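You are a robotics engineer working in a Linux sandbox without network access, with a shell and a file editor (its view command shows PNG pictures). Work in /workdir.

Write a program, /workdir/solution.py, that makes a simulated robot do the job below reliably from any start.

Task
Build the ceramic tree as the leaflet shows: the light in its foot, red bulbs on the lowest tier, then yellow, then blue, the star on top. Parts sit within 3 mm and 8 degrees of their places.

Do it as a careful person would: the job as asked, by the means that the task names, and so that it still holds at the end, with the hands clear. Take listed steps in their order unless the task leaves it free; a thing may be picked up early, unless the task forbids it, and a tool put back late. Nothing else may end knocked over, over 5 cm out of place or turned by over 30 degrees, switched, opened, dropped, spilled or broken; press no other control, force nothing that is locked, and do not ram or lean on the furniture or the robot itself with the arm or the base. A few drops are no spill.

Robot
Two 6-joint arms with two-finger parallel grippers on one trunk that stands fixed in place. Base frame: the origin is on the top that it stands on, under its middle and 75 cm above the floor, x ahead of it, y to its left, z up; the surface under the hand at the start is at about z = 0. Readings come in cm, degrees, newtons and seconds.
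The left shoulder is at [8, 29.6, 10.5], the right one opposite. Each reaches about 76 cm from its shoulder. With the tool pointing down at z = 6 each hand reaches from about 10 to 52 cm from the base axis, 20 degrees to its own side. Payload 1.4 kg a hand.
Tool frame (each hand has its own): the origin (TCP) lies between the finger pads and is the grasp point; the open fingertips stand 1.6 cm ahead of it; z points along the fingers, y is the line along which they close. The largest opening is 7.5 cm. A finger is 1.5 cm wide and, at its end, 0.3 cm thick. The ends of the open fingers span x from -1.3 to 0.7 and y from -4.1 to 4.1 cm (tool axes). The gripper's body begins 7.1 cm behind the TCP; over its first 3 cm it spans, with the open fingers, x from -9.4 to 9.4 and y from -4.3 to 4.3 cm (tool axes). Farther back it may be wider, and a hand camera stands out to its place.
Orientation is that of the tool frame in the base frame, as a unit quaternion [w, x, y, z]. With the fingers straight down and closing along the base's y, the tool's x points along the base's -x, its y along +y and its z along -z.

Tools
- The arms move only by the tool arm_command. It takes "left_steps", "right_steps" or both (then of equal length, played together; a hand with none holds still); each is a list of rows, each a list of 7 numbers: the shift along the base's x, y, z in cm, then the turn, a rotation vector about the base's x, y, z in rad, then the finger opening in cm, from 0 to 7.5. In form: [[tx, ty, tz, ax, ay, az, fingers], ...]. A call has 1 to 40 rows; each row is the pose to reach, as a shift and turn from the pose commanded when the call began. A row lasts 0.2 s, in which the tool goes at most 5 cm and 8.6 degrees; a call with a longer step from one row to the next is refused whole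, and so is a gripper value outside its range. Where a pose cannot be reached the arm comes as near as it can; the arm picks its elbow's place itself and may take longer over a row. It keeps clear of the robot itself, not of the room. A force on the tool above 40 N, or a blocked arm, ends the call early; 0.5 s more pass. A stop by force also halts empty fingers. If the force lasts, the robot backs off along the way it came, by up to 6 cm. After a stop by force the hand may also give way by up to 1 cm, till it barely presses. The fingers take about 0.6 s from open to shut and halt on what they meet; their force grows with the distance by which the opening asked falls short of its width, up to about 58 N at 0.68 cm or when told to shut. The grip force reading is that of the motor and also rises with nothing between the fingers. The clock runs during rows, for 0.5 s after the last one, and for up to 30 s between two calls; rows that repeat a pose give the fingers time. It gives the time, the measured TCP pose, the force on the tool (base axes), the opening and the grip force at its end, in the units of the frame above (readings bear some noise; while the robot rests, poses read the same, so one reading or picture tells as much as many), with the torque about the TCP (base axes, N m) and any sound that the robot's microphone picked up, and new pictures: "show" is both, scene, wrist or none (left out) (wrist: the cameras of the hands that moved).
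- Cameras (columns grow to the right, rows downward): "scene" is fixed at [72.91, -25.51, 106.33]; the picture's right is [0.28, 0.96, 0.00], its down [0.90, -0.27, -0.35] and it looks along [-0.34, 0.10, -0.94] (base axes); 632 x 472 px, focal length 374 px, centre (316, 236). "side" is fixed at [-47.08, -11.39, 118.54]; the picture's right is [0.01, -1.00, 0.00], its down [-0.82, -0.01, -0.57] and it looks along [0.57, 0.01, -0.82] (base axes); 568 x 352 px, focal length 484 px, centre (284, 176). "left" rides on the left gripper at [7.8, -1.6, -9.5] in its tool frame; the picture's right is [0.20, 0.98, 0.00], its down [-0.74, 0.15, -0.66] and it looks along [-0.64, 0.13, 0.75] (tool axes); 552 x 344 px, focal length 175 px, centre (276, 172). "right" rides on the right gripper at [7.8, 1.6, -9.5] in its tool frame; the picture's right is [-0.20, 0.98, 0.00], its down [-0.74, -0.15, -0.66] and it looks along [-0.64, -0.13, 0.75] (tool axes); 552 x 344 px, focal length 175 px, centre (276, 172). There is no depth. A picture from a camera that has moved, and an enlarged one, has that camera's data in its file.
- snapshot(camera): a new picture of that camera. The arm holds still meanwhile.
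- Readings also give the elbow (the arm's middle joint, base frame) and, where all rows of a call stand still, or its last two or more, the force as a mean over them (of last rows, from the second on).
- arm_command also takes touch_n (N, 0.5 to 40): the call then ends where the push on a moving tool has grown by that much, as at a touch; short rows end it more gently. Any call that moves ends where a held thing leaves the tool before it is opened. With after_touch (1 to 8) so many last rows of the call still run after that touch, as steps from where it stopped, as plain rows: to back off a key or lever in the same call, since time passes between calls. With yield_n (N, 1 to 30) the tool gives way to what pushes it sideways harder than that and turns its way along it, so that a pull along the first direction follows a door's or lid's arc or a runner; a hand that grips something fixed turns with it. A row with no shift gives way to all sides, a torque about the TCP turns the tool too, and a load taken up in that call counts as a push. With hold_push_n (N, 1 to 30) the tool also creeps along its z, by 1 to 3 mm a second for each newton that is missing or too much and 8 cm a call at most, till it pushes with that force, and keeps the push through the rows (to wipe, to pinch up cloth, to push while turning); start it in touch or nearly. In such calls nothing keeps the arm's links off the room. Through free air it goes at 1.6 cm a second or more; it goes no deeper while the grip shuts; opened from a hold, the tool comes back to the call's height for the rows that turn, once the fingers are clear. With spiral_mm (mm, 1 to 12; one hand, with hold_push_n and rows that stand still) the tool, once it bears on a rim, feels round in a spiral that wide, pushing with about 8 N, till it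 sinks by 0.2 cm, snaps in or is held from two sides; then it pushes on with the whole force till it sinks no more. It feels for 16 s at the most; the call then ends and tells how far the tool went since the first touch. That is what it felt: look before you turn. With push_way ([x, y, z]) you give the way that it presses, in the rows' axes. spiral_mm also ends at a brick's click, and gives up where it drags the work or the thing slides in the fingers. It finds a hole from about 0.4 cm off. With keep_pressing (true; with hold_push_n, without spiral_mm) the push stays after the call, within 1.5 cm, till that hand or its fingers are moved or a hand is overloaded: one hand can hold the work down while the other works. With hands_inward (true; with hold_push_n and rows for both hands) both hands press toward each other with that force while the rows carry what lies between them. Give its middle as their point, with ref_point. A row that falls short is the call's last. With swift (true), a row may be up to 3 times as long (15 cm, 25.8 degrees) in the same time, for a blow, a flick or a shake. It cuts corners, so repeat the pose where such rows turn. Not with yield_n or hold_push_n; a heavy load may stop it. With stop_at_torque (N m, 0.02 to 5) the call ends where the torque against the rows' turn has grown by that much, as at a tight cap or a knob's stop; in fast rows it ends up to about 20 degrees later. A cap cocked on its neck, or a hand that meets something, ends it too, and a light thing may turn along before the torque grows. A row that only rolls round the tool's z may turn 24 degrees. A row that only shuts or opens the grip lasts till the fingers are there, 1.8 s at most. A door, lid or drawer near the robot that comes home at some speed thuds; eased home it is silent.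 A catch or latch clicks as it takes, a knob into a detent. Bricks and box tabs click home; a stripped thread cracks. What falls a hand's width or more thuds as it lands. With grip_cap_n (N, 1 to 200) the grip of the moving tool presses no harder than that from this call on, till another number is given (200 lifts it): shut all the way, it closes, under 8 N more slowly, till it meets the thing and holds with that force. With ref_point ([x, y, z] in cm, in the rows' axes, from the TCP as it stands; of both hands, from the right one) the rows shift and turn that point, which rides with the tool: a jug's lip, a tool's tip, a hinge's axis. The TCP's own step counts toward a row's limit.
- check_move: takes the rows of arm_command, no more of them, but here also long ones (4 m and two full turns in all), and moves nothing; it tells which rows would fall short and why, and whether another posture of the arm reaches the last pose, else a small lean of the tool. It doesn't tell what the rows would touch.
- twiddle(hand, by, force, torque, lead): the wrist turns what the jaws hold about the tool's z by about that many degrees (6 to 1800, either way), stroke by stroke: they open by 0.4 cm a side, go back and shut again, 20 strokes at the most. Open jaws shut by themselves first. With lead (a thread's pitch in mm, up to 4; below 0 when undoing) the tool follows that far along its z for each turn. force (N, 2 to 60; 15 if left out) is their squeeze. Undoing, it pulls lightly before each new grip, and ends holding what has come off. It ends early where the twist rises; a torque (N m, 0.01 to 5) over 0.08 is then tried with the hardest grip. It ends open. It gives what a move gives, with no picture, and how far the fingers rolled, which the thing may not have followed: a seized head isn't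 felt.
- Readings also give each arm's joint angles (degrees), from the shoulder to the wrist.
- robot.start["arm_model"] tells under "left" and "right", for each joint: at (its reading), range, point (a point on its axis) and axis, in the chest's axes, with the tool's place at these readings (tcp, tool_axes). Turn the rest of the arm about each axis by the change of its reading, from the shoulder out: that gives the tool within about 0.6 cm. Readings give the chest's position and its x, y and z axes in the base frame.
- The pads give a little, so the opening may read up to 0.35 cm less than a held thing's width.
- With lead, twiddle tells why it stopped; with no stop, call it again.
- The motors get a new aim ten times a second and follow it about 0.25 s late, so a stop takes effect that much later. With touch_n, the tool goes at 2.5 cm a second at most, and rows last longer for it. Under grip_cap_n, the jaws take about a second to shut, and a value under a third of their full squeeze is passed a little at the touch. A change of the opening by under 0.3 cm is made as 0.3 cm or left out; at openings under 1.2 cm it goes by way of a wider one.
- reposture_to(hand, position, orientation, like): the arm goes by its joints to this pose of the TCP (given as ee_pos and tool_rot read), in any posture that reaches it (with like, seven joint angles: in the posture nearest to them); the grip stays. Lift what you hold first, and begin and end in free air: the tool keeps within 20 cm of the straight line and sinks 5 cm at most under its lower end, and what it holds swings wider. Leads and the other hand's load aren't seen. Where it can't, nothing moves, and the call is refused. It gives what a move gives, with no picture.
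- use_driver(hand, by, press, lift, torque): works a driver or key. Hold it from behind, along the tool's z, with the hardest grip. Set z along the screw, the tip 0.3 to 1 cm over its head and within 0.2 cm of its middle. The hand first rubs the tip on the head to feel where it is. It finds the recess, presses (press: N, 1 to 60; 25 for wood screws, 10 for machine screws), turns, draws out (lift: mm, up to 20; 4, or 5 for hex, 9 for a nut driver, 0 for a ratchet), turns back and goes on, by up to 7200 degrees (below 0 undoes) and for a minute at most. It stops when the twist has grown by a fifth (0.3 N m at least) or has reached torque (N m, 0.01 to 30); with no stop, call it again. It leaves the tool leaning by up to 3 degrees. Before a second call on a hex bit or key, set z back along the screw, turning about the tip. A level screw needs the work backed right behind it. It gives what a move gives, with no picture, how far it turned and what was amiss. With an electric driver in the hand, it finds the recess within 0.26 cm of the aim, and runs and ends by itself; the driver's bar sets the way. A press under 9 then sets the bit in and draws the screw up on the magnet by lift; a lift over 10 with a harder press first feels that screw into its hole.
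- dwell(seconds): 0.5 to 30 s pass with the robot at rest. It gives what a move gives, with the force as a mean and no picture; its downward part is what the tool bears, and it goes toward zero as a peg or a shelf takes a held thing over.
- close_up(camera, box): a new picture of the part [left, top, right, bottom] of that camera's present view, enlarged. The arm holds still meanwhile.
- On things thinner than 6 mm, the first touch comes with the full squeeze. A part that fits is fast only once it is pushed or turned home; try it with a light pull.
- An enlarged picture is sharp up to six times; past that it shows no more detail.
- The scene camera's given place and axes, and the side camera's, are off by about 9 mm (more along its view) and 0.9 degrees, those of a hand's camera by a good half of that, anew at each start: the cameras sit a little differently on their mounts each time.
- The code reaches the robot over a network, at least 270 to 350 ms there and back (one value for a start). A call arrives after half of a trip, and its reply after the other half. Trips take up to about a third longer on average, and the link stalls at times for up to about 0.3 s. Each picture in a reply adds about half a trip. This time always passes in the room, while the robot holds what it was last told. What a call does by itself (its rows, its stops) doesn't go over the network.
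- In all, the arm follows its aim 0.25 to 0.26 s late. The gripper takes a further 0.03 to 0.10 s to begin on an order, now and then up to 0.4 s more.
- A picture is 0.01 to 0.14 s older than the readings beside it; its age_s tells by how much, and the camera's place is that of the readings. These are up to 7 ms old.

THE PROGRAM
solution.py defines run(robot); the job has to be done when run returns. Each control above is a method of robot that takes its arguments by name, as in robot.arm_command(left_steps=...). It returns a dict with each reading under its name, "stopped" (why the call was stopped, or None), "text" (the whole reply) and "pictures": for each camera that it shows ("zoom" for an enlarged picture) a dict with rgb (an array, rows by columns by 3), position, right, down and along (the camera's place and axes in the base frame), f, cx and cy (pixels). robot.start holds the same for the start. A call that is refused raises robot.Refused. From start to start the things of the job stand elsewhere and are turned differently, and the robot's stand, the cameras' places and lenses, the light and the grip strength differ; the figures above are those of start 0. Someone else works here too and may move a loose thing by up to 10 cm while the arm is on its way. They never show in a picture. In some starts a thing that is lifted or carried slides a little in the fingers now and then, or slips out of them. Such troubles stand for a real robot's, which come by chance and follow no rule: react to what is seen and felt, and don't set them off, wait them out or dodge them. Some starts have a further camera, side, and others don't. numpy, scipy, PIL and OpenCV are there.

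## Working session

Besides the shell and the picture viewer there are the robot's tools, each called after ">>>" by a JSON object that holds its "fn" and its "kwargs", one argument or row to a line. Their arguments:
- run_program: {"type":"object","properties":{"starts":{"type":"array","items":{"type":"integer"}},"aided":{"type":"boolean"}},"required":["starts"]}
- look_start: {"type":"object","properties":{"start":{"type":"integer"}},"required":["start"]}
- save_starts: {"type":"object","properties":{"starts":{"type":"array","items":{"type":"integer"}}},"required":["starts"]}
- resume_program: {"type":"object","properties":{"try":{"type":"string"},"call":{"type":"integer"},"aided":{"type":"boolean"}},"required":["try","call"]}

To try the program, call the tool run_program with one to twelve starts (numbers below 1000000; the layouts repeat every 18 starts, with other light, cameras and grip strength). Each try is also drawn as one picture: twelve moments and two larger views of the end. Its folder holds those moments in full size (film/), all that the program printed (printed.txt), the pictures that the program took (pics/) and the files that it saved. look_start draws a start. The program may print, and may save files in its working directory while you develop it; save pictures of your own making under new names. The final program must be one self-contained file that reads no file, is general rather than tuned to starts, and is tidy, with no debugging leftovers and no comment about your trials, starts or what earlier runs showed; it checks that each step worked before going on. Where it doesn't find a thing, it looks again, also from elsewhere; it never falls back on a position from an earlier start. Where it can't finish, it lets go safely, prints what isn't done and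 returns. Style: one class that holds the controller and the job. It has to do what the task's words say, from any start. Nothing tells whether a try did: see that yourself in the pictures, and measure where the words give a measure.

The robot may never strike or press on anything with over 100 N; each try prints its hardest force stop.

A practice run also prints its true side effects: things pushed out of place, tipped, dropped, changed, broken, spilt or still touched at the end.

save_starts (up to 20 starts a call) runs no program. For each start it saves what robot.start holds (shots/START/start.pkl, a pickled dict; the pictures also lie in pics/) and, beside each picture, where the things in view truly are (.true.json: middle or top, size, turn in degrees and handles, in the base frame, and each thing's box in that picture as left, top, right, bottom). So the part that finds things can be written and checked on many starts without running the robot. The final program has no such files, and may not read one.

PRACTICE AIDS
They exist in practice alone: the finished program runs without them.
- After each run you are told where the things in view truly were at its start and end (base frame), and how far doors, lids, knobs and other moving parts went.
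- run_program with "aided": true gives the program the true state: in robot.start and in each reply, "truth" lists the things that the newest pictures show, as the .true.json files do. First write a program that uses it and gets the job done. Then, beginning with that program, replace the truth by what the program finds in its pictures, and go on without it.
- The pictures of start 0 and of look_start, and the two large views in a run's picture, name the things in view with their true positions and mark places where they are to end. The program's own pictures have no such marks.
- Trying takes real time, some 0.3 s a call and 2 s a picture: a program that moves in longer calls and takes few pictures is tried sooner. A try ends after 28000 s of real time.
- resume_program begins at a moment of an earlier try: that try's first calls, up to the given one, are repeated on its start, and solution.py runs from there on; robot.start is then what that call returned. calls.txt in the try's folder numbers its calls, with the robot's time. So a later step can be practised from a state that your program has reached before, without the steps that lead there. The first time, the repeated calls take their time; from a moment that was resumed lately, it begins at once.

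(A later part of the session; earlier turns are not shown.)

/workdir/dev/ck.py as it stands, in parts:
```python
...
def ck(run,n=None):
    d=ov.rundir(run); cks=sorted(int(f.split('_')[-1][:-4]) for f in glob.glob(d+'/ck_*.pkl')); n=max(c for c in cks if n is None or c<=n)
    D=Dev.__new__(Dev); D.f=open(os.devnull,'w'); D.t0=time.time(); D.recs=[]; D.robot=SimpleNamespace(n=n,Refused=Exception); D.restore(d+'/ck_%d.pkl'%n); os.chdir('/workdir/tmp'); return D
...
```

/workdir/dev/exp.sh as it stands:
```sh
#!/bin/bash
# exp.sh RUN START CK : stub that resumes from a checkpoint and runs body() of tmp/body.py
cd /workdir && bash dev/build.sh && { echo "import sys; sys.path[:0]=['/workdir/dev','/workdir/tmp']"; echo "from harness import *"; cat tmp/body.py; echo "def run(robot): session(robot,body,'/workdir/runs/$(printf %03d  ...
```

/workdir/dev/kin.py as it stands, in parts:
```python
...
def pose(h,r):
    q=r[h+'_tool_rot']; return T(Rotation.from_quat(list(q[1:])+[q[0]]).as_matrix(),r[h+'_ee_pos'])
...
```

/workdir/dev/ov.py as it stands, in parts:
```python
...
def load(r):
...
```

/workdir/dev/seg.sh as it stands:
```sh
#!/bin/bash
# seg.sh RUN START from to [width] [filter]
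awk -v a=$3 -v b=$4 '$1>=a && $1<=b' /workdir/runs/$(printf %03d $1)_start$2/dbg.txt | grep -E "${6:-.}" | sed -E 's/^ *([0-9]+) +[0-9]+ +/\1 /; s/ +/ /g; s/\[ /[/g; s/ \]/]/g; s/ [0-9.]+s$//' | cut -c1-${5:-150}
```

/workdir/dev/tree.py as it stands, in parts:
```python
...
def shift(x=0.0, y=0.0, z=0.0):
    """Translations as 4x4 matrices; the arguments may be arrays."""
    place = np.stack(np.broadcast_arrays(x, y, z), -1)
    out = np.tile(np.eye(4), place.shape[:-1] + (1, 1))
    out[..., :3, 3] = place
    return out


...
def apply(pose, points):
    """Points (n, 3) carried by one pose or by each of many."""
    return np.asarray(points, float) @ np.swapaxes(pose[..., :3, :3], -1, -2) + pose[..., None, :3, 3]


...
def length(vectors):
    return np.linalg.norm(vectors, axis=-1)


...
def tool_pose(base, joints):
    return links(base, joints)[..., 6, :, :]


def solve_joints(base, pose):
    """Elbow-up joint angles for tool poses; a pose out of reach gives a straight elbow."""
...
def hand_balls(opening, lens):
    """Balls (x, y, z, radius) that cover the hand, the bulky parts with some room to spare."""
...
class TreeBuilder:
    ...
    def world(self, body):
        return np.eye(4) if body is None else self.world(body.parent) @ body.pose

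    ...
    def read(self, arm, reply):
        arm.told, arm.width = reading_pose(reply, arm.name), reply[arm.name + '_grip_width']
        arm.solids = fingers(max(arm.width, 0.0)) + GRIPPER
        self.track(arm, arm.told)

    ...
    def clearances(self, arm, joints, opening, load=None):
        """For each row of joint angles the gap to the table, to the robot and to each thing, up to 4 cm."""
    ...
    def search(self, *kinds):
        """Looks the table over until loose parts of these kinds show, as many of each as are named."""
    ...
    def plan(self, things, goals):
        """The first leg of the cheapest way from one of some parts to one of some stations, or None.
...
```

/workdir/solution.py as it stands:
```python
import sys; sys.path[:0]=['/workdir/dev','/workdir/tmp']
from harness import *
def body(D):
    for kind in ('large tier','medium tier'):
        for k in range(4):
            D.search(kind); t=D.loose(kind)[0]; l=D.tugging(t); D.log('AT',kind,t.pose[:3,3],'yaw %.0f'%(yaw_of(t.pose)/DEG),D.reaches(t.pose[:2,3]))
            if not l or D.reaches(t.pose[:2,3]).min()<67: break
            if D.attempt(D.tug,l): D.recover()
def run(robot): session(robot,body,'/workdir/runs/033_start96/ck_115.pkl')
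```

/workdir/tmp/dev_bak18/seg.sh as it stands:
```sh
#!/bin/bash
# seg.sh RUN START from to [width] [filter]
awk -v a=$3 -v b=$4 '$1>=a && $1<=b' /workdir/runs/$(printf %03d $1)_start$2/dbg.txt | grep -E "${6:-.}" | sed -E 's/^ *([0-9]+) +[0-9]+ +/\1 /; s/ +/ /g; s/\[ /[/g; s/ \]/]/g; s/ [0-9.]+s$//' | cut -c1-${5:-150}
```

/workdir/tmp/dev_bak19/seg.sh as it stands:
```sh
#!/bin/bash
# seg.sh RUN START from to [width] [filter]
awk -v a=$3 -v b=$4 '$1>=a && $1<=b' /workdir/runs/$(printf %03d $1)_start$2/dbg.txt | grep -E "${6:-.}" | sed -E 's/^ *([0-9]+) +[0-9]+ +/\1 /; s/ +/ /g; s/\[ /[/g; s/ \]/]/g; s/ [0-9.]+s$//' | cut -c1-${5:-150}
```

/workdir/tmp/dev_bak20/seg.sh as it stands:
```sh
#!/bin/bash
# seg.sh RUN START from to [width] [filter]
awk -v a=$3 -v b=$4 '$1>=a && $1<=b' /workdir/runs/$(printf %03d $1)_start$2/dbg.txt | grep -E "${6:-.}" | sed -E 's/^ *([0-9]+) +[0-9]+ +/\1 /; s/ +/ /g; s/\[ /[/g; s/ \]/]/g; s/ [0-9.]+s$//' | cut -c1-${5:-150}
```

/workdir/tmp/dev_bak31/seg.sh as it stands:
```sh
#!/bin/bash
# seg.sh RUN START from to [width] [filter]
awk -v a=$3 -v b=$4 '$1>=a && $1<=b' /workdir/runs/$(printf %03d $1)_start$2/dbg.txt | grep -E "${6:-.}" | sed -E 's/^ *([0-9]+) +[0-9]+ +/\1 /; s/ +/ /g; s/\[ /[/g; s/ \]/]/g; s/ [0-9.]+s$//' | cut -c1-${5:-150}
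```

```bash
cd /workdir; bash dev/exp.sh 31 77 108; tail -1 solution.py; cat dev/harness.py
```

```text
def run(robot): session(robot,body,'/workdir/runs/031_start77/ck_108.pkl')
"""dev wrapper: logging, records of fits, checkpoints"""
import io,contextlib,sys,time,pickle,os,traceback,importlib.util
import numpy as np
np.set_printoptions(precision=2,suppress=True,linewidth=200)
import tree
from tree import *
class Proxy:
    def __init__(s,robot,log): s.robot=robot; s.start=robot.start; s.Refused=robot.Refused; s.n=0; s.npic=0; s.log=log; s.last=None; s.truth=None; s.t=0; s.clock=0; s.cap=1300; s.lastmove=None
    def __getattr__(s,name):
        f=getattr(s.robot,name)
        def call(**k):
            if s.n>s.cap: raise SystemError('dev cap')
            t=time.time(); r=f(**k); s.t+=time.time()-t; s.n+=1; s.last=r
            if 'truth' in r: s.truth=r['truth']
            if 'clock' in r: s.clock=r['clock']
            if name=='arm_command':
                s.lastmove=r
                for l in r['text'].split('\n'):
                    if not l.startswith(('clock','stops so far','left_','right_','chest','left joints','right joints')) and l.strip(): s.log('   TEXT',l[:200])
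            return r
        return call
class Dev(TreeBuilder):
    verbose=1
    def __init__(s,robot):
        s.f=open('dbg.txt','w',buffering=1); s.t0=time.time(); s.recs=[]; s.moves=[]; s.real=robot
        s.robot=Proxy(robot,s.log); super().__init__(s.robot)
    def log(s,*a): print('%4d %5.0f'%(s.robot.n,time.time()-s.t0),*a,file=s.f)
    def shoot(s,camera,*a,**k):
        v=super().shoot(camera,*a,**k); v.n=s.robot.n; v.fits=[]
        s.recs.append(dict(n=v.n,cam=camera.name,pic={k:v for k,v in v.picture.items() if k!='rgb'},fits=v.fits,eye=s.world(camera),
            state=[(t.kind,s.world(t)) for t in s.things],arms=[(a.reading.copy(),a.errors.copy(),a.width) for a in s.arms],truth=s.robot.last.get('truth')))
        return v
    def snap(s,camera,*a):
        p=super().snap(camera,*a); arm=camera.parent
        if arm:
            sw=twist_of(inverse(shift(*arm.offset)@arm.told@camera.given)@picture_pose(p)); a,b=length(sw[:3])/DEG,length(sw[3:])
            if a>0.25 or b>0.15: s.log('  SWAY %.2f deg %.2f cm'%(a,b))
        return p
    def read_ends(s,view,b,*a):
        p=b.pose.copy(); super().read_ends(view,b,*a)
        if p[:3,2]@b.pose[:3,2]<0: s.log('  FLIP',b.kind)
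    def read_square(s,view,foot,scene):
        b=yaw_of(s.world(foot)); sd=np.sqrt(s.relation(None,foot)[2][2,2]); super().read_square(view,foot,scene); d=yaw_of(s.world(foot))-b
        if abs(d)>2*DEG or sd>4*DEG: s.log('  square %.1f -> %.1f sd %.1f'%(b/DEG,(b+d)/DEG,np.sqrt(s.relation(None,foot)[2][2,2])/DEG))
    def settle(s,view,body,sights,pose,*a):
        keep={}; fo=tree.fit_outline
        def spy(*a): keep['fit']=fo(*a); return keep['fit']
        tree.fit_outline=spy
        try: r=super().settle(view,body,sights,pose,*a)
        finally: tree.fit_outline=fo
        fit=keep['fit']; kind=getattr(body,'kind','hand')
        if fit is not None and hasattr(view,'fits'):
            ch=twist_of(inverse(sights.expected)@fit.pose); chi=ch@np.linalg.solve(sights.spread,ch)
            view.fits.append((kind,body.slot,fit.pose,r,fit.share,chi,fit.count,fit.information,sights.expected,getattr(body.parent,'name',getattr(body.parent,'kind',None))))
        return r
    def study(s,view,targets=()):
        before=list(s.things); t=time.time(); r=super().study(view,targets)
        short=lambda k:k.replace(' bulb','').replace(' tier','')
        s.log('  pic',view.camera.name,'f%d'%view.picture['f'],' '.join('%s%s:%.2f/%.0f'%('' if f[3] else '!',short(f[0]),f[4],f[5]) for f in view.fits),'%.1fs'%(time.time()-t),
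              *['+%s%s'%(short(x.kind),x.pose[:3,3].round(1)) for x in s.things if not any(x is y for y in before)],*['-%s%s'%(short(x.kind),x.pose[:3,3].round(1)) for x in before if not any(x is y for y in s.things)])
        return r
    def follow(s,arm,path,free=True,**k):
        goal=tool_pose(arm.base,path[-1]); d=goal[:3,3]-arm.pose[:3,3]; caller=sys._getframe(1).f_code.co_name
        super().follow(arm,path,free,**k)
        if caller!='route': s.log('  '+caller,d,'miss',arm.pose[:3,3]-goal[:3,3],'F',np.array(s.robot.lastmove[arm.name+'_contact_force']).round(0),'w',arm.width)
    def route(s,arm,goal,opening=None):
        t=time.time(); super().route(arm,goal,opening); s.log('  route',arm.name,arm.pose[:3,3].round(1),(arm.joints/DEG).round(0),'miss',arm.pose[:3,3]-tool_pose(arm.base,goal)[:3,3])
    def grip(s,arm,force):
        super().grip(arm,force); s.log('  grip ->',arm.width,s.robot.lastmove[arm.name+'_grip_force'])
    def release(s,arm,opening):
        p=arm.pose[:3,3].copy(); super().release(arm,opening); s.log('  release ->',arm.width,arm.pose[:3,3]-p)
    def advance(s,*a):
        s.checkpoint()
        try: super().advance(*a)
        finally: s.close(False)
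    def attempt(s,step,*a):
        with contextlib.redirect_stdout(io.StringIO()): t=super().attempt(step,*a)
        if t: s.log('MISHAP',step.__name__,type(t).__name__,t,*(traceback.format_exception(t)[-3:] if isinstance(t,(IndexError,KeyError,ValueError)) else ()))
        return t
    def plan(s,things,goals):
        t=time.time(); p=super().plan(things,goals)
        if p is None: return None
        st=p.station
        s.log('PLAN',p.thing.kind,s.world(p.thing)[:3,3].round(1),p.arm.name,'tilt %.0f cost %.1f'%(99 if p.tilt is None else p.tilt/DEG,p.cost),'->',getattr(st.host,'kind','table'),st.seat,(s.world(st.host)@st.seats[0])[:3,3].round(1),'%.1fs'%(time.time()-t))
        return p
    def resiting(s,foot):
        p=super().resiting(foot)
        if p: s.log('PLAN foot',foot.pose[:3,3].round(1),p.arm.name,'tilt %.0f cost %.1f'%(p.tilt/DEG,p.cost),'-> table',p.station.seats[0,:3,3])
        return p
    def making_way(s,*a):
        s.log('MAKEWAY?'); p=super().making_way(*a)
        if p: s.log('PLAN makeway',p.thing.kind,p.arm.name,p.tilt/DEG,p.cost,p.station.seats[0,:3,3])
        return p
    def tug(s,l): s.log('PLAN tug',l.thing.kind,l.thing.pose[:3,3],l.opening,l.stroke,'cost %.1f'%l.cost); super().tug(l)
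    def clearing(s,*a):
        p=super().clearing(*a)
        if p: s.log('PLAN clearing',p.thing.kind,s.world(p.thing)[:3,3],p.arm.name,p.tilt/DEG,p.cost,(s.world(p.station.host)@p.station.seats[0])[:3,3])
        return p
    def probe(s,thing,host,seat,tag):
        rel,_,S=s.relation(host,thing); off=s.world(thing)[:3,3]-(s.world(host)@seat)[:3,3]; rel=inverse(seat)@rel
        s.log('  REL',tag,off,'tilt',rel[:2,2]/DEG,'yaw %.1f'%(yaw_of(rel)/DEG),'sd',np.sqrt(np.diag(S))[3:],'host',s.world(host)[:3,3],'ht %.1f'%(np.arccos(min(1,s.world(host)[2,2]))/DEG))
    def search(s,*k): s.log('SEARCH',k[0] if len(k)==1 else [x for x in set(k) if len(s.loose(x))!=k.count(x)]); super().search(*k)
    def audit(s): s.checkpoint(); s.log('AUDIT'); super().audit()
    def dump(s):
        for t in [t for t in s.things if t.seat is None]:
            W=s.world(t); s.log('   ',t.kind,W[:3,3],'yaw %.0f tilt %.1f'%(yaw_of(W)/DEG,np.arccos(min(1,W[2,2]))/DEG),'seen',t.sightings,'sd',np.sqrt(np.diag(s.relation(None,t)[2]))[2:5]*(57,1,1))
        for a in [a for a in s.arms if hasattr(a,'camera')]: s.log('   ',a.name,a.errors[:6]/DEG,'sd',np.sqrt(np.diag(s.spread))[a.slot:a.slot+6]/DEG,'base',a.errors[12:]*(57,57,57,1,1,1),'cam',twist_of(inverse(a.camera.given)@a.camera.pose)*(57,57,57,1,1,1))
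    def checkpoint(s):
        pickle.dump({k:getattr(s,k) for k in s.__dict__ if k not in('f','t0','recs','moves','real','robot')},open('ck_%d.pkl'%s.robot.n,'wb'))
    def restore(s,path):
        s.__dict__.update(pickle.load(open(path,'rb'))); s.robot.n=int(path.split('_')[-1][:-4])
        for t in s.things: t.model=MODELS[t.kind]; t.solids=t.model.solids
        for a in s.arms: a.__dict__.setdefault("lead",0.0); a.offset=np.linalg.solve(a.sums[:,:6],a.sums[:,6])[3:]
    def close(s,end=True):
        if end: s.dump(); s.log('END robot time %.0f clock %.0f'%(s.robot.t,s.robot.clock))
        pickle.dump(s.recs,open('recs.pkl','wb'))
def session(robot,body,ck=None):
    D=Dev(robot)
    try:
        if ck: D.restore(ck)
        body(D)
    except Exception: D.log(traceback.format_exc()); print('EXC',traceback.format_exc().split('\n')[-2])
    finally: D.close()
```

>>> {"fn": "resume_program", "kwargs": {
  "try": "031_start77",
  "call": 108
}}

```text
start 77: the program ran to its end; ended at 353 s after 87 calls; force stops 0; side effects: none; picture: runs/044_start77/film.png
truly, at the start (base frame, cm): tree foot middle [58.1, 7.3, 2.8], turned 82.0 degrees; battery light middle [42.7, -18.7, 1.3], turned 138.0 degrees; large tree tier middle [79.3, -15.6, 3.0], turned 14.0 degrees; red peg bulb middle [32.8, -13.8, 1.9], turned -128.0 degrees; red peg bulb middle [21.4, -7.9, 1.9], turned -111.0 degrees; red peg bulb middle [30.2, -9.0, 1.9], turned 7.0 degrees; red peg bulb middle [42.6, 9.6, 1.9], turned 137.0 degrees; medium tree tier middle [80.2, 11.1, 2.8], turned 131.0 degrees; yellow peg bulb middle [32.6, 11.5, 1.9], turned -29.0 degrees; yellow peg bulb middle [49.5, -14.4, 1.9], turned 44.0 degrees; yellow peg bulb middle [53.0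, -3.2, 1.9], turned 25.0 degrees; yellow peg bulb middle [47.0, -3.3, 1.9], turned -171.0 degrees; small tree tier middle [24.9, 22.0, 2.6], turned -92.0 degrees; blue peg bulb middle [56.7, 17.7, 1.9], turned -151.0 degrees; blue peg bulb middle [58.1, -15.0, 1.9], turned -67.0 degrees; blue peg bulb middle [14.1, 4.4, 1.9], turned -134.0 degrees
truly, at the end (base frame, cm): tree foot middle [32.3, -24.4, 2.8], turned 149.0 degrees; battery light middle [32.2, -24.5, 5.7], turned 63.0 degrees; large tree tier middle [69.8, -18.8, 3.0], turned 49.0 degrees; red peg bulb middle [32.8, -13.8, 1.9], turned -128.0 degrees; red peg bulb middle [21.4, -7.9, 1.9], turned -111.0 degrees; red peg bulb middle [30.2, -9.0, 1.9], turned 7.0 degrees; red peg bulb middle [42.6, 9.6, 1.9], turned 137.0 degrees; medium tree tier middle [67.3, 13.0, 2.8], turned 155.0 degrees; yellow peg bulb middle [32.6, 11.5, 1.9], turned -29.0 degrees; yellow peg bulb middle [47.6, -15.8, 0.6], turned 126.0 degrees; yellow peg bulb middle [53.0, -3.2, 1.9], turned 25.0 degrees; yellow peg bulb middle [47.0, -3.3, 1.9], turned -171.0 degrees; small tree tier middle [24.9, 22.0, 2.6], turned -92.0 degrees; blue peg bulb middle [56.7, 17.7, 1.9], turned -151.0 degrees; blue peg bulb middle [58.1, -15.0, 1.9], turned -67.0 degrees; blue peg bulb middle [14.1, 4.4, 1.9], turned -134.0 degrees
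```

```bash
cd /workdir; bash dev/seg.sh 44 77 100 403 150 "AT |PLAN|MISHAP|tug|grip"
```

```text
108 AT large tier [79.2 -15.06 0.] yaw 14 [86.22 73.71]
108 PLAN tug large tier [79.2 -15.06 0.] 0.0 [-0.85 -8.15 -0.] cost -12.0
118 MISHAP tug RuntimeError the right hand has lost sight of its work
119 AT large tier [79.01 -15.28 0.] yaw 14 [86.18 73.46]
119 PLAN tug large tier [79.01 -15.28 0.] 0.0 [-0.86 -8.09 -0.] cost -12.0
128 tug [2.27 0.51 -0.41] miss [-0. 0.12 0.43] F [-3. -0. 1.] w 0.0
129 grip -> 0.0 40.7
139 AT large tier [79.64 -17.62 -0.] yaw 37 [87.96 73.64]
139 PLAN tug large tier [79.64 -17.62 -0.] 2.4 [-11.48 -1.9 -0.] cost -9.9
148 tug [2.15 0.3 -1.42] miss [-0.07 0.11 0.41] F [-4. -0. 1.] w 2.41
149 grip -> 1.63 25.7
160 AT large tier [69.6 -18.35 -0.] yaw 49 [80.18 63.59]
160 AT medium tier [80.06 11.73 -0.] yaw 41 [76.44 83.95]
160 PLAN tug medium tier [80.06 11.73 -0.] 0.0 [-2.91 -4.76 -0.] cost -10.8
167 tug [1.99 -0.58 -0.44] miss [0.06 0.01 0.08] F [-4. 1. -1.] w 0.0
168 grip -> 0.0 41.8
178 AT medium tier [80.2 9.75 -0.] yaw 61 [77.06 83.1]
178 PLAN tug medium tier [80.2 9.75 -0.] 2.4 [-14.51 4.03 -0.] cost -2.1
185 tug [2.09 -0.65 -1.4] miss [0.36 -0.02 0.98] F [-4. 1. 2.] w 2.41
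186 grip -> 1.66 27.0
195 AT medium tier [67. 13.59 -0.] yaw 65 [63.31 73.94]
```

```bash
cd /workdir; bash dev/seg.sh 44 77 108 160 210 | head -70
```

```text
108 SEARCH large tier
108 AT large tier [79.2 -15.06 0.] yaw 14 [86.22 73.71]
108 PLAN tug large tier [79.2 -15.06 0.] 0.0 [-0.85 -8.15 -0.] cost -12.0
109 route right [68.9 -10.7 5.5] [18. 50. 65. 10. 11. 31.] miss [-0.01 0.06 0.22]
110 pic right f174 large:0.78/2 !medium:0.61/0
111 route right [68.8 -10.8 5.] [18. 50. 66. 9. 12. 31.] miss [-0.04 -0.07 -0.27]
112 pic right f174 large:0.73/1 !medium:0.59/1
113 slide [1.83 0.48 -2.27] miss [0.16 -0.09 0.55] F [-4. -1. 0.] w 0.0
114 pic right f584 !large:0.58/6 large:0.62/2
115 slide [-0.33 -0.15 -0.49] miss [-0.21 -0.03 -0.97] F [1. 0. -0.] w 0.0
116 SWAY 0.45 deg 0.07 cm
118 pic right f607 !large:0.42/1 !large:0.41/2 !large:0.42/1
118 MISHAP tug RuntimeError the right hand has lost sight of its work
119 slide [0. -0. 4.] miss [0.12 0.11 -0.32] F [-3. -1. -0.] w 0.0
119 SEARCH large tier
119 AT large tier [79.01 -15.28 0.] yaw 14 [86.18 73.46]
119 PLAN tug large tier [79.01 -15.28 0.] 0.0 [-0.86 -8.09 -0.] cost -12.0
120 route right [68.6 -10.9 5.2] [18. 50. 66. 9. 11. 31.] miss [-0.08 0.1 -0.04]
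121 pic right f174 large:0.70/4 !medium:0.62/1
122 route right [68.6 -11. 5.1] [18. 50. 66. 9. 11. 31.] miss [-0.06 -0.1 -0.11]
123 pic right f174 large:0.74/2 medium:0.62/1
124 slide [1.86 0.47 -2.43] miss [0.35 -0.12 1.34] F [-3. -2. -1.] w 0.0
125 pic right f567 large:0.65/7
126 slide [-0.34 -0.06 -1.32] miss [-0.12 -0.03 -0.17] F [-2. 0. 0.] w 0.0
127 pic right f599 !large:0.55/2 !large:0.52/1 large:0.55/2
128 tug [2.27 0.51 -0.41] miss [-0. 0.12 0.43] F [-3. -0. 1.] w 0.0
129 grip -> 0.0 40.7
130 slide [-0.86 -8.11 0.] miss [0.09 1.64 0.42] F [4. 2. 0.] w 0.0
131 release -> 0.0 [-0.03 0.35 -0.06]
132 slide [0. -0. 6.] miss [-0.04 -0.1 -0.83] F [1. -0. -1.] w 0.0
133 pic right f174 !medium:0.22/1
133 SEARCH large tier
134 pic right f174 !medium:0.22/0
135 route right [26.4 -45.6 40.8] [-40. -25. 73. 66. -0. 0.] miss [-0.06 0.28 0.55]
136 pic scene f1037 foot:0.92/0 small:0.81/0 tip:0.93/0 star:0.88/0 light:0.66/1 yellow:1.00/0 yellow:1.00/0 yellow:1.00/0 yellow:1.00/0 red:1.00/0 red:1.00/0 red:1.00/0 blue:1.00/0 red:1.00/0 blue:1.00/0 blue:
137 pic scene f1036 medium:0.93/0 small:0.77/0 tip:0.93/0 yellow:1.00/0 yellow:1.00/0 yellow:1.00/0 red:1.00/0 blue:1.00/0 board:1.00/0
138 pic scene f1036 foot:0.94/0 small:0.81/0 tip:0.89/0 star:0.92/0 light:0.69/1 yellow:1.00/0 yellow:1.00/0 yellow:1.00/0 yellow:1.00/0 red:1.00/0 red:1.00/0 red:1.00/0 blue:1.00/0 red:1.00/0 blue:0.93/0 blue:
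139 pic scene f1037 foot:1.00/0 medium:0.96/0 yellow:1.00/0 yellow:1.00/0 yellow:1.00/0 blue:1.00/0 large:0.88/0 0.2s +large[79.6 -17.6 -0.]
139 AT large tier [79.64 -17.62 -0.] yaw 37 [87.96 73.64]
139 PLAN tug large tier [79.64 -17.62 -0.] 2.4 [-11.48 -1.9 -0.] cost -9.9
140 route right [68.7 -17.2 5.9] [15. 48. 67. 12. 23. 32.] miss [0.12 -0.05 0.66]
141 pic right f174 large:0.69/1
142 route right [68.7 -17.1 5.1] [16. 51. 60. 19. 23. 26.] miss [-0.03 -0.02 -0.25]
143 pic right f174 large:0.69/1
144 slide [1.77 0.31 -2.36] miss [-0.08 -0.05 -0.04] F [-5. -2. -0.] w 2.41
145 pic right f603 !large:0.51/9 !large:0.39/2 large:0.51/9
146 slide [0.09 -0.23 0.08] miss [-0.04 0. -0.08] F [-4. -1. -0.] w 2.41
147 pic right f607 !large:0.51/2 !large:0.32/1 large:0.51/2
148 tug [2.15 0.3 -1.42] miss [-0.07 0.11 0.41] F [-4. -0. 1.] w 2.41
149 grip -> 1.63 25.7
151 slide [-11.44 -1.9 0.48] miss [0.5 -0.22 -0.24] F [3. 0. -0.] w 1.44
152 release -> 2.44 [-0.14 -0.18 -0.23]
153 slide [0. -0. 6.] miss [-0.12 -0.16 -1.23] F [-2. 1. -1.] w 2.44
154 pic right f174 blue:1.00/0
154 SEARCH large tier
155 pic right f174 blue:1.00/0
156 route right [26.2 -45.7 41.] [-40. -25. 73. 66. -1. -0.] miss [-0.29 0.24 0.75]
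157 pic scene f1037 foot:0.92/0 small:0.81/0 tip:0.93/0 star:0.85/0 light:0.69/1 !yellow:0.00/0 yellow:1.00/0 yellow:1.00/0 yellow:1.00/0 red:1.00/0 red:1.00/0 red:1.00/0 blue:1.00/0 red:1.00/0 blue:1.00/0 blue
158 pic scene f1036 medium:0.94/0 small:0.77/0 tip:0.93/0 yellow:1.00/0 yellow:1.00/0 yellow:1.00/0 red:1.00/0 blue:1.00/0 board:1.00/0
159 pic scene f1036 foot:0.94/0 small:0.82/0 tip:0.89/0 star:0.88/0 light:0.69/1 yellow:1.00/0 yellow:1.00/0 yellow:1.00/0 red:1.00/0 red:1.00/0 red:1.00/0 blue:1.00/0 red:1.00/0 blue:0.93/0 blue:1.00/0 yellow:
160 pic scene f1036 foot:1.00/0 medium:0.94/0 yellow:1.00/0 yellow:1.00/0 blue:1.00/0 yellow:0.84/0 large:0.89/0 0.2s +large[69.6 -18.4 -0.]
160 AT large tier [69.6 -18.35 -0.] yaw 49 [80.18 63.59]
160 SEARCH medium tier
160 AT medium tier [80.06 11.73 -0.] yaw 41 [76.44 83.95]
160 PLAN tug medium tier [80.06 11.73 -0.] 0.0 [-2.91 -4.76 -0.] cost -10.8
```

View /workdir/runs/044_start77/film.png

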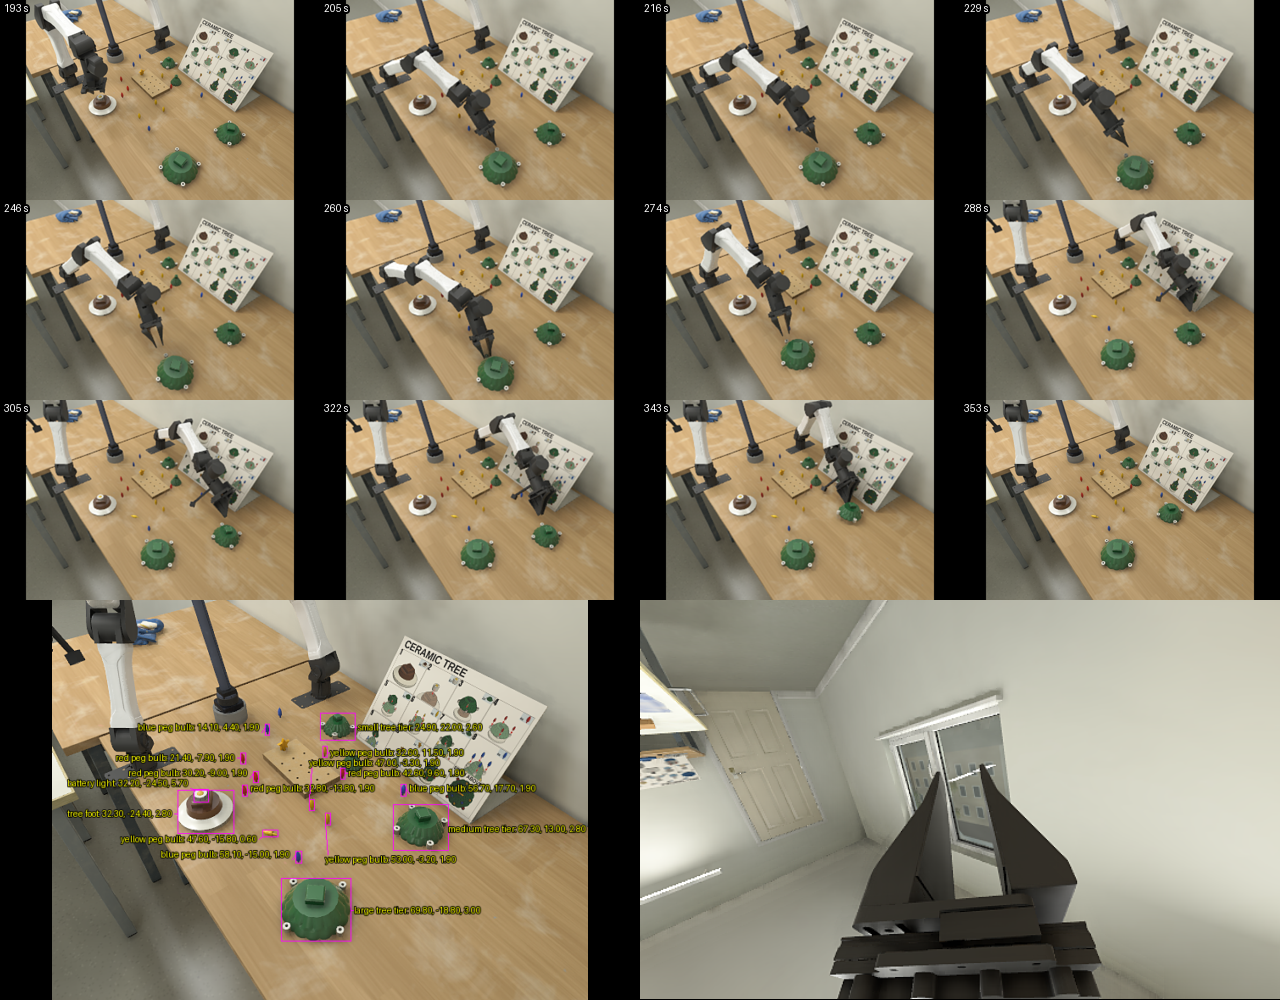

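```bash
cd /workdir; export OMP_NUM_THREADS=1; grep -n "def hand_balls" -A16 dev/p*.py; grep -n "def limb_balls" -A8 dev/p*.py; cat dev/ck.py; cat > tmp/t1.py <<'E'
import sys; sys.path[:0]=['/workdir/dev']
from ck import *
import pickle
R=pickle.load(open('/workdir/runs/044_start77/recs.pkl','rb'))
D=ck('31:77',108)
arm=D.arms[1]
for r in R:
    if r['n'] in (147,154):
        rd,er,w=r['arms'][1]; j=rd+er[:6]; P=tool_pose(arm.base,j); print(r['n'],j/DEG,P)
        if r['n']==147: P0=P
for k in np.linspace(0,1,6):
    P=shift(*np.array([2.15,.3,-1.42])+k*np.array([-11.44,-1.9,0.48]))@P0
    j=solve_joints(arm.base,P); c=D.clearances(arm,j[None],1.6)[:,0]
    i=[i for i,t in enumerate(D.things) if length(D.world(t)[:2,3]-(49.5,-14.4))<2][0]
    b=hand_balls(1.6,arm.camera.pose[:3,3]); W=apply(P,b[:,:3]); m=(length(W-(49.5,-14.4,3.8))-b[:,3]).argmin()
    print(k,P[:3,3],c[0],c[3+i],b[m],W[m])
E
python3 tmp/t1.py
```

```text
dev/p2_things.py:220:def hand_balls(opening, lens):
dev/p2_things.py-221-    """Balls (x, y, z, radius) that cover the hand, the bulky parts with some room to spare."""
dev/p2_things.py-222-    finger = [(0.6, 1.07, 0.14), (-0.2, 1.07, 0.14), (0.55, 0.55, 0.2), (-0.85, 0.5, 0.2), (0.45, -0.05, 0.27),
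dev/p2_things.py-223-              (-1.45, -0.1, 0.27), (0.35, -1.44, 0.4), (-1.05, -1.44, 0.4), (-2.45, -1.44, 0.4), (0.1, -3.0, 0.8),
dev/p2_things.py-224-              (-1.7, -3.2, 0.8), (-3.5, -3.2, 0.8), (-0.2, -4.8, 1.2), (-2.6, -4.8, 1.2), (-5.0, -4.9, 1.2)]
dev/p2_things.py-225-    return np.array([(x, side * (opening / 2 + r), z, r) for x, z, r in finger for side in (-1, 1)]
dev/p2_things.py-226-                    + [(x, y, -7.0, 2.1) for x in (-7.9, -4.4, -0.7) for y in (-3.2, 0, 3.2)]
dev/p2_things.py-227-                    + [(-4.4, 0, z, 4.6) for z in (-10.5, -14, -18)]
dev/p2_things.py-228-                    + [(*(lens + (1.25, 0, -2.4)), 1.6)] + [(x, lens[1] * x / 8, -12.4, 1.2) for x in (2, 4.5, 7)])
dev/p2_things.py-229-
dev/p2_things.py-230-
dev/p2_things.py-231-def limb_balls(frames):
dev/p2_things.py-232-    """Centres of balls of 5.5 cm radius along the upper arm, the forearm and the wrist."""
dev/p2_things.py-233-    return np.concatenate([apply(frames[:, 1], np.outer((12, 19, UPPER_ARM), Z)),
dev/p2_things.py-234-                           apply(frames[:, 2], [(x, 0, FOREARM_RISE) for x in (4, 11, 18, FOREARM)]),
dev/p2_things.py-235-                           frames[:, None, 4, :3, 3]], 1)
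dev/p2_things.py-236-
dev/p2_things.py:231:def limb_balls(frames):
dev/p2_things.py-232-    """Centres of balls of 5.5 cm radius along the upper arm, the forearm and the wrist."""
dev/p2_things.py-233-    return np.concatenate([apply(frames[:, 1], np.outer((12, 19, UPPER_ARM), Z)),
dev/p2_things.py-234-                           apply(frames[:, 2], [(x, 0, FOREARM_RISE) for x in (4, 11, 18, FOREARM)]),
dev/p2_things.py-235-                           frames[:, None, 4, :3, 3]], 1)
dev/p2_things.py-236-
dev/p2_things.py-237-
dev/p2_things.py-238-def part_balls(part):
dev/p2_things.py-239-    """Balls that fill a part, in its own frame."""
import sys; sys.path[:0]=['/workdir/dev','/workdir']
from harness import *
import ov,glob
def ck(run,n=None):
    d=ov.rundir(run); cks=sorted(int(f.split('_')[-1][:-4]) for f in glob.glob(d+'/ck_*.pkl')); n=max(c for c in cks if n is None or c<=n)
    D=Dev.__new__(Dev); D.f=open(os.devnull,'w'); D.t0=time.time(); D.recs=[]; D.robot=SimpleNamespace(n=n,Refused=Exception); D.restore(d+'/ck_%d.pkl'%n); os.chdir('/workdir/tmp'); return D
def names(D,arm): return ['table','own0','own1']+[t.kind for t in D.things if t is not arm.held]+['keepout','plinth','o0','o1','o2','o3','ohand']
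147 [15.4  57.62 53.42 19.65 22.56 25.75] [[ -0.55   0.3    0.78  70.38]
 [  0.26   0.95  -0.19 -16.91]
 [ -0.8    0.1   -0.6    2.79]
 [  0.     0.     0.     1.  ]]
154 [16.45 32.83 87.44 11.43 23.76 24.65] [[ -0.56   0.29   0.77  61.35]
 [  0.23   0.95  -0.2  -18.74]
 [ -0.79   0.06  -0.6    6.63]
 [  0.     0.     0.     1.  ]]
0.0 [ 72.53 -16.61   1.37] 0.023700138968563933 4.0 [  8.61   1.34 -11.83   1.6 ] [ 59.   -10.89   1.72]
0.2 [ 70.24 -16.99   1.47] 0.11970013896856424 4.0 [  8.61   1.34 -11.83   1.6 ] [ 56.71 -11.27   1.82]
0.4 [ 67.95 -17.37   1.57] 0.21570013896857854 3.44774686964598 [  8.61   1.34 -11.83   1.6 ] [ 54.42 -11.65   1.91]
0.6000000000000001 [ 65.67 -17.75   1.66] 0.3117001389685806 1.2442687248211066 [  8.61   1.34 -11.83   1.6 ] [ 52.14 -12.03   2.01]
0.8 [ 63.38 -18.13   1.76] 0.40770013896857515 -0.5544982043131983 [  7.     1.17 -12.4    1.2 ] [ 50.24 -12.88   3.71]
1.0 [ 61.09 -18.51   1.85] 0.503700138968591 -0.1347638801866935 [  7.     1.17 -12.4    1.2 ] [ 47.95 -13.26   3.8 ]
```

```bash
cd /workdir; cat > tmp/t2.py <<'E'
import re,glob,numpy as np
rows=[]
for f in sorted(glob.glob('/workdir/runs/033_*/dbg.txt')):
    L=open(f).read().split('\n'); plan=None
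    for i,l in enumerate(L):
        if 'PLAN' in l: plan=l
        if 'REL down' in l and plan and ('bulb' in plan.split('[')[0] or 'star' in plan.split('[')[0]) and '-> table' not in plan:
            v=[float(x) for x in re.search(r'REL down \[(.*?)\]',l).group(1).split()]
            al=[x for x in L[max(0,i-3):i] if 'REL aligned' in x]
            sl=L[i-1]
            F=re.search(r'F \[(.*?)\]',sl); F=F.group(1) if F else ''
            rel='release' in L[i+1] or 'release' in L[i+2]
            after=[x for x in L[i+1:i+12] if 'REL released' in x or 'MISHAP' in x]
            z=re.search(r'REL released \[(.*?)\]',after[0]).group(1) if after and 'REL' in after[0] else (after[0][-40:] if after else '')
            rows.append((v[2],f.split('/')[-2][-2:],l.split()[0],plan.split()[3],plan.split('->')[1].split()[0],v[:2],F,rel,z if rel else ''))
rows.sort()
print(len(rows)); h=np.array([r[0] for r in rows]); print(np.histogram(h,np.arange(-.5,1.6,.1))[0])
for r in rows:
    if r[0]>0.12: print(*r)
E
python3 tmp/t2.py; grep -n "bulb" dev/p2_things.py | head -20
```

```text
106:def tier(profile, half, ring, phase, weight, bulb_kind, next_kind):
115:                 seats={bulb_kind: shift(*places.T, SOCKET_TOP - PEG), next_kind: shift(z=[top])})
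133:def bulb(colour):
180:                       'red bulb', 'medium tier'),
182:                        'yellow bulb', 'small tier'),
184:                       'blue bulb', 'tip'),
186:    'red bulb': bulb('red'), 'yellow bulb': bulb('yellow'), 'blue bulb': bulb('blue'),Traceback (most recent call last):
  File "/workdir/tmp/t2.py", line 15, in <module>
    rows.append((v[2],f.split('/')[-2][-2:],l.split()[0],plan.split()[3],plan.split('->')[1].split()[0],v[:2],F,rel,z if rel else ''))
                                                                         ~~~~~~~~~~~~~~~~^^^
IndexError: list index out of range
```

```bash
cd /workdir; sed -i "s/if 'PLAN' in l: plan=l/if 'PLAN' in l and '->' in l: plan=l/" tmp/t2.py; python3 tmp/t2.py; sed -n 100,190p dev/p2_things.py
```

```text
145
[ 0  0  0  1 51 54 12  2  2  1  3  1  1  1  3 12  0  1  0  0]
0.13 79 269 red large [-0.07, 0.07] 0. 1. 0. True -0.03  0.03 -0.04
0.15 81 316 blue small [0.11, -0.06] 0. 0. 3. True -0.02  0.03  0.06
0.16 82 382 yellow medium [0.07, -0.28] -0.  1.  1. True  0.02 -0.    0.03
0.17 82 225 red large [-0.0, -0.02]  1. -1.  1. True -0.   -0.04 -0.02
0.17 88 377 blue small [0.01, -0.01] 1. 1. 3. True -0.02 -0.08  0.04
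0.18 86 431 star tip [-0.15, -0.1] -0.  0.  0. True  0.04 -0.02 -0.03
0.18 87 258 yellow medium [-0.03, 0.05] 1. 1. 5. True  0.02 -0.12 -0.03
0.19 87 369 blue small [0.05, 0.06]  0. -0.  1. True  0.02 -0.01  0.01
0.24 90 366 blue small [-0.03, 0.09]  0. -0. -1. True -0.08  0.03  0.05
0.28 82 426 blue small [-0.05, -0.02] -0. -0.  0. True -0.06  0.02  0.02
0.37 81 398 blue small [-0.03, 0.06] -1.  1.  1. True 0.01 0.03 0.  
0.37 89 164 red large [-0.19, -0.09] -0. -0.  5. True the red bulb has not stayed in its place
0.41 87 110 red large [-0.29, 0.11] -0.  0.  8. True -0.06  0.05  0.04
0.52 84 215 yellow medium [-0.06, -0.04]  0. -0.  2. False 
0.55 85 158 red large [0.39, 0.03] -1.  0.  5. False 
0.56 89 193 red large [-0.31, -0.1]  0. -0.  6. False 
0.62 87 181 red large [0.03, 0.0] 1. 2. 7. False 
0.78 89 245 red large [-0.07, 0.01] -1. -0.  7. False 
0.8 88 117 red large [0.03, -0.01]  0. -0.  9. False 
0.94 84 352 blue small [-0.11, 0.1] 0. 0. 5. False 
0.99 82 370 yellow medium [0.2, -0.33] -0. -1.  1. False 
0.99 88 371 blue small [-0.0, 0.0]  1. -1.  6. False 
1.01 90 266 yellow medium [-0.17, -0.05] -0.  0.  8. False 
1.03 84 425 blue small [0.21, 0.08] 0. 0. 4. False 
1.04 84 472 star tip [0.06, 0.08] -1. -1.  4. False 
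1.04 85 526 blue small [-0.16, -0.42] 1. 2. 4. False 
1.04 85 534 blue small [-0.24, -0.2] 2. 1. 4. False 
1.04 86 425 star tip [0.19, 0.14] -1. -0.  5. False 
1.04 87 485 star tip [0.21, 0.15] -2. -1.  5. False 
1.05 85 516 blue small [-0.2, -0.29] 2. 1. 4. False 
1.06 85 520 blue small [-0.27, -0.19]  2. -0.  4. False 
1.07 90 558 star tip [0.18, 0.13]  0. -0.  6. False 
1.08 81 451 star tip [0.33, 0.04] -2. -1.  4. False 
1.09 82 549 star tip [0.11, -0.2]  1. -0.  2. False 
1.21 82 378 yellow medium [0.41, -0.33] -1.  0.  3. False 
def spigot(half, foot, paint='crease'):
    top = foot + SPIGOT
    return [lathe([(half, foot), (half, top - 0.25), (half - 0.25, top)], paint, 0.05, sides=4),
            disc(half + 0.03, top - 0.28, paint, 0.05, sides=4)]


def tier(profile, half, ring, phase, weight, bulb_kind, next_kind):
    top = profile[-1][1]
    places = ring * np.c_[np.cos(phase + TURNS[::6]), np.sin(phase + TURNS[::6])]
    solids = [lathe([(profile[0][0] - 0.35, 0)] + profile, 'green', 0.1)] + spigot(half, top)
    for at in places:
        solids += [lathe([(0.772, 0.26), (0.772, SOCKET_TOP - 0.04), (0.73, SOCKET_TOP - 0.01)], 'white', at=at),
                   disc(0.286, SOCKET_TOP, 'dark', at=at)]
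    return model(solids, 'green', grip=top + 0.45, width=2 * half, force=40, weight=weight, depth=SPIGOT,
                 period=QUARTER, rests=turn(2, TURNS[:6]), sockets=np.c_[places, np.zeros(4)],
                 seats={bulb_kind: shift(*places.T, SOCKET_TOP - PEG), next_kind: shift(z=[top])})


def tip():
    """The tree's tip.  Its sixteen boughs don't tell which way the square socket beneath them is turned."""
    bough = [(middle + r * np.cos(a), r * np.sin(a), z) for a in TURNS[::2]
             for middle, r, z in ((2.5, 0.45, 0), (2.52, 0.51, 0.5), (1.82, 0.4, 1.8))]
    solids = [solid(apply(turn(2, k * QUARTER / 4), bough), 'green', 0.03) for k in range(16)]
    solids += [lathe([(2.5, 0), (1.9, 1.8)]), lathe([(2.18, 1.9), (1.16, 3.47)], 'green', 0.05),
               lathe([(0.875, 3.47), (0.875, 5.02), (0.8, 5.1)], 'crease'), disc(0.31, 5.11, 'dark')]
    return model(solids, 'green', grip=4.05, width=1.78, force=30, depth=SPIGOT, period=QUARTER / 4, keys=4,
                 seats={'star': shift(z=[4.1])})


def peg(colour):
    return lathe([(0.157, 0), (0.239, 0.17), (0.239, PEG)], colour)


def bulb(colour):
    return model([peg(colour), lathe([(0.59, PEG), (0.6, 2.25), (0.475, 2.85), (0.097, 3.7)], colour, 0.03)], colour,
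                 grip=PEG + 0.55, width=1.2, force=20, depth=PEG, parting=0.6, pegged=True,
                 rests=np.concatenate([shift()[None], turn(2, TURNS) @ LYING]))


def star():
    solids = [peg('yellow'), lathe([(0.51, 1.0), (0.51, 2.5)], 'yellow')]
    for angle in np.arange(5) * 72 * DEG:
        kite = [(r * np.sin(angle + side), 3.04 + r * np.cos(angle + side))
                for r, side in ((0, 0), (1.95, 0), (0.91, -36 * DEG), (0.91, 36 * DEG))]
        solids.append(solid([(x, y, z) for x, z in kite for y in (-0.385, 0.385)], 'yellow', 0.03))
    return model(solids, 'yellow', grip=2.65, width=0.8, force=20, depth=1.0, period=np.pi, pegged=True,
                 rests=shift(z=BOARD_TOP - 1.0) @ turn(2, TURNS[:12]))


def board():
    """The peg board; the star's hole is its origin."""
    holes = np.array([(0, 0)] + list(itertools.product(4.6 + 3.7 * np.arange(4), (-3.7, 0, 3.7))))
    return model([box((-2.6, 18.3), (-5.7, 5.7), (0, BOARD_TOP))]
                 + [disc(0.29, BOARD_TOP + 0.01, 'dark', 0.03, at=at) for at in holes], holes=holes)


def leaflet():
    """The leaning sheet with its green drawings, and the wall behind it."""
    sheet = turn(1, 32 * DEG)
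    drawings = np.array([(-5.2, 22.5, 2.1), (-15.1, 21.2, 2.0), (15.1, 13.0, 2.3), (5.0, 12.4, 2.0), (-5.1, 11.8, 2.2),
                         (-15.1, 11.2, 2.0), (15.1, 2.8, 1.9), (-5.1, 4.2, 2.2), (-15.2, 4.5, 3.3)])
    face = apply(sheet, list(itertools.product([0], (-21, 21), (0, 29.7))))
    solids = [solid(np.vstack([face, [(17, -21, 0), (17, 21, 0)]])), box((WALL, 60), (-200, 200), (0, 200))]
    solids += [solid(apply(sheet @ shift(-0.05, y, z) @ turn(1, QUARTER), disc(r, 0, None).corners), 'green', 0.3)
               for y, z, r in drawings]
    paper = list(itertools.product([0], (-19.7, -10.3, 0, 10.3, 19.7), (2.5, 12, 21))) + [(0, 5, 6.5), (0, 5, 24.5)]
    return model(solids, green=apply(sheet, np.c_[np.zeros(9), drawings[:, :2]]), white=apply(sheet, paper),
                 neither=np.vstack([apply(sheet, [(0, 15, 22)]), [(-2, y, 0) for y in range(-18, 19, 9)]]))


MODELS = {
    'foot': model([lathe([(6.62, 0), (6.62, 1.18)]), lathe([(6.62, 1.18), (4.3, 2.15)], 'white'),
                   lathe([(4.3, 2.15), (3.9, 4.0)], 'dark'), disc(3.9, 4.01, 'crease', 0.05),
                   disc(1.58, 5.61, 'crease', 0.05)] + spigot(2.28, 4.0, None), 'white',
                  grip=4.45, width=4.56, force=50, weight=10.0, depth=0, period=QUARTER, rests=turn(2, TURNS[:6:2]),
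                  seats={'light': shift(z=[4.4]), 'large tier': shift(z=[4.0])}),
    'light': model([lathe([(1.5, 0), (1.5, 2.08)], 'grey'), disc(1.5, 2.09, 'crease'),
                    lathe([(0.8, 2.08), (0.65, 2.27), (0.1, 2.6)], 'yellow', 0.05)], 'white',
                   grip=1.55, width=3.0, force=25, depth=1.2),
    'large tier': tier([(6.87, 0.36), (5.92, 2.0), (4.42, 4.4)], 1.79, 7.19, QUARTER / 2, 3.5,
                       'red bulb', 'medium tier'),
    'medium tier': tier([(5.49, 0.28), (4.76, 1.8), (3.41, 4.0)], 1.39, 5.79, 0, 2.1,
                        'yellow bulb', 'small tier'),
    'small tier': tier([(4.19, 0.25), (3.52, 1.8), (2.51, 3.6)], 1.03, 4.49, QUARTER / 2, 1.1,
                       'blue bulb', 'tip'),
    'tip': tip(),
    'red bulb': bulb('red'), 'yellow bulb': bulb('yellow'), 'blue bulb': bulb('blue'),
    'star': star(), 'board': board(), 'leaflet': leaflet()}

GROWN_TREE = [lathe([(7.9, 4), (7.9, 8.4), (5.2, 16.8), (2.0, 25)], sides=12)]
```

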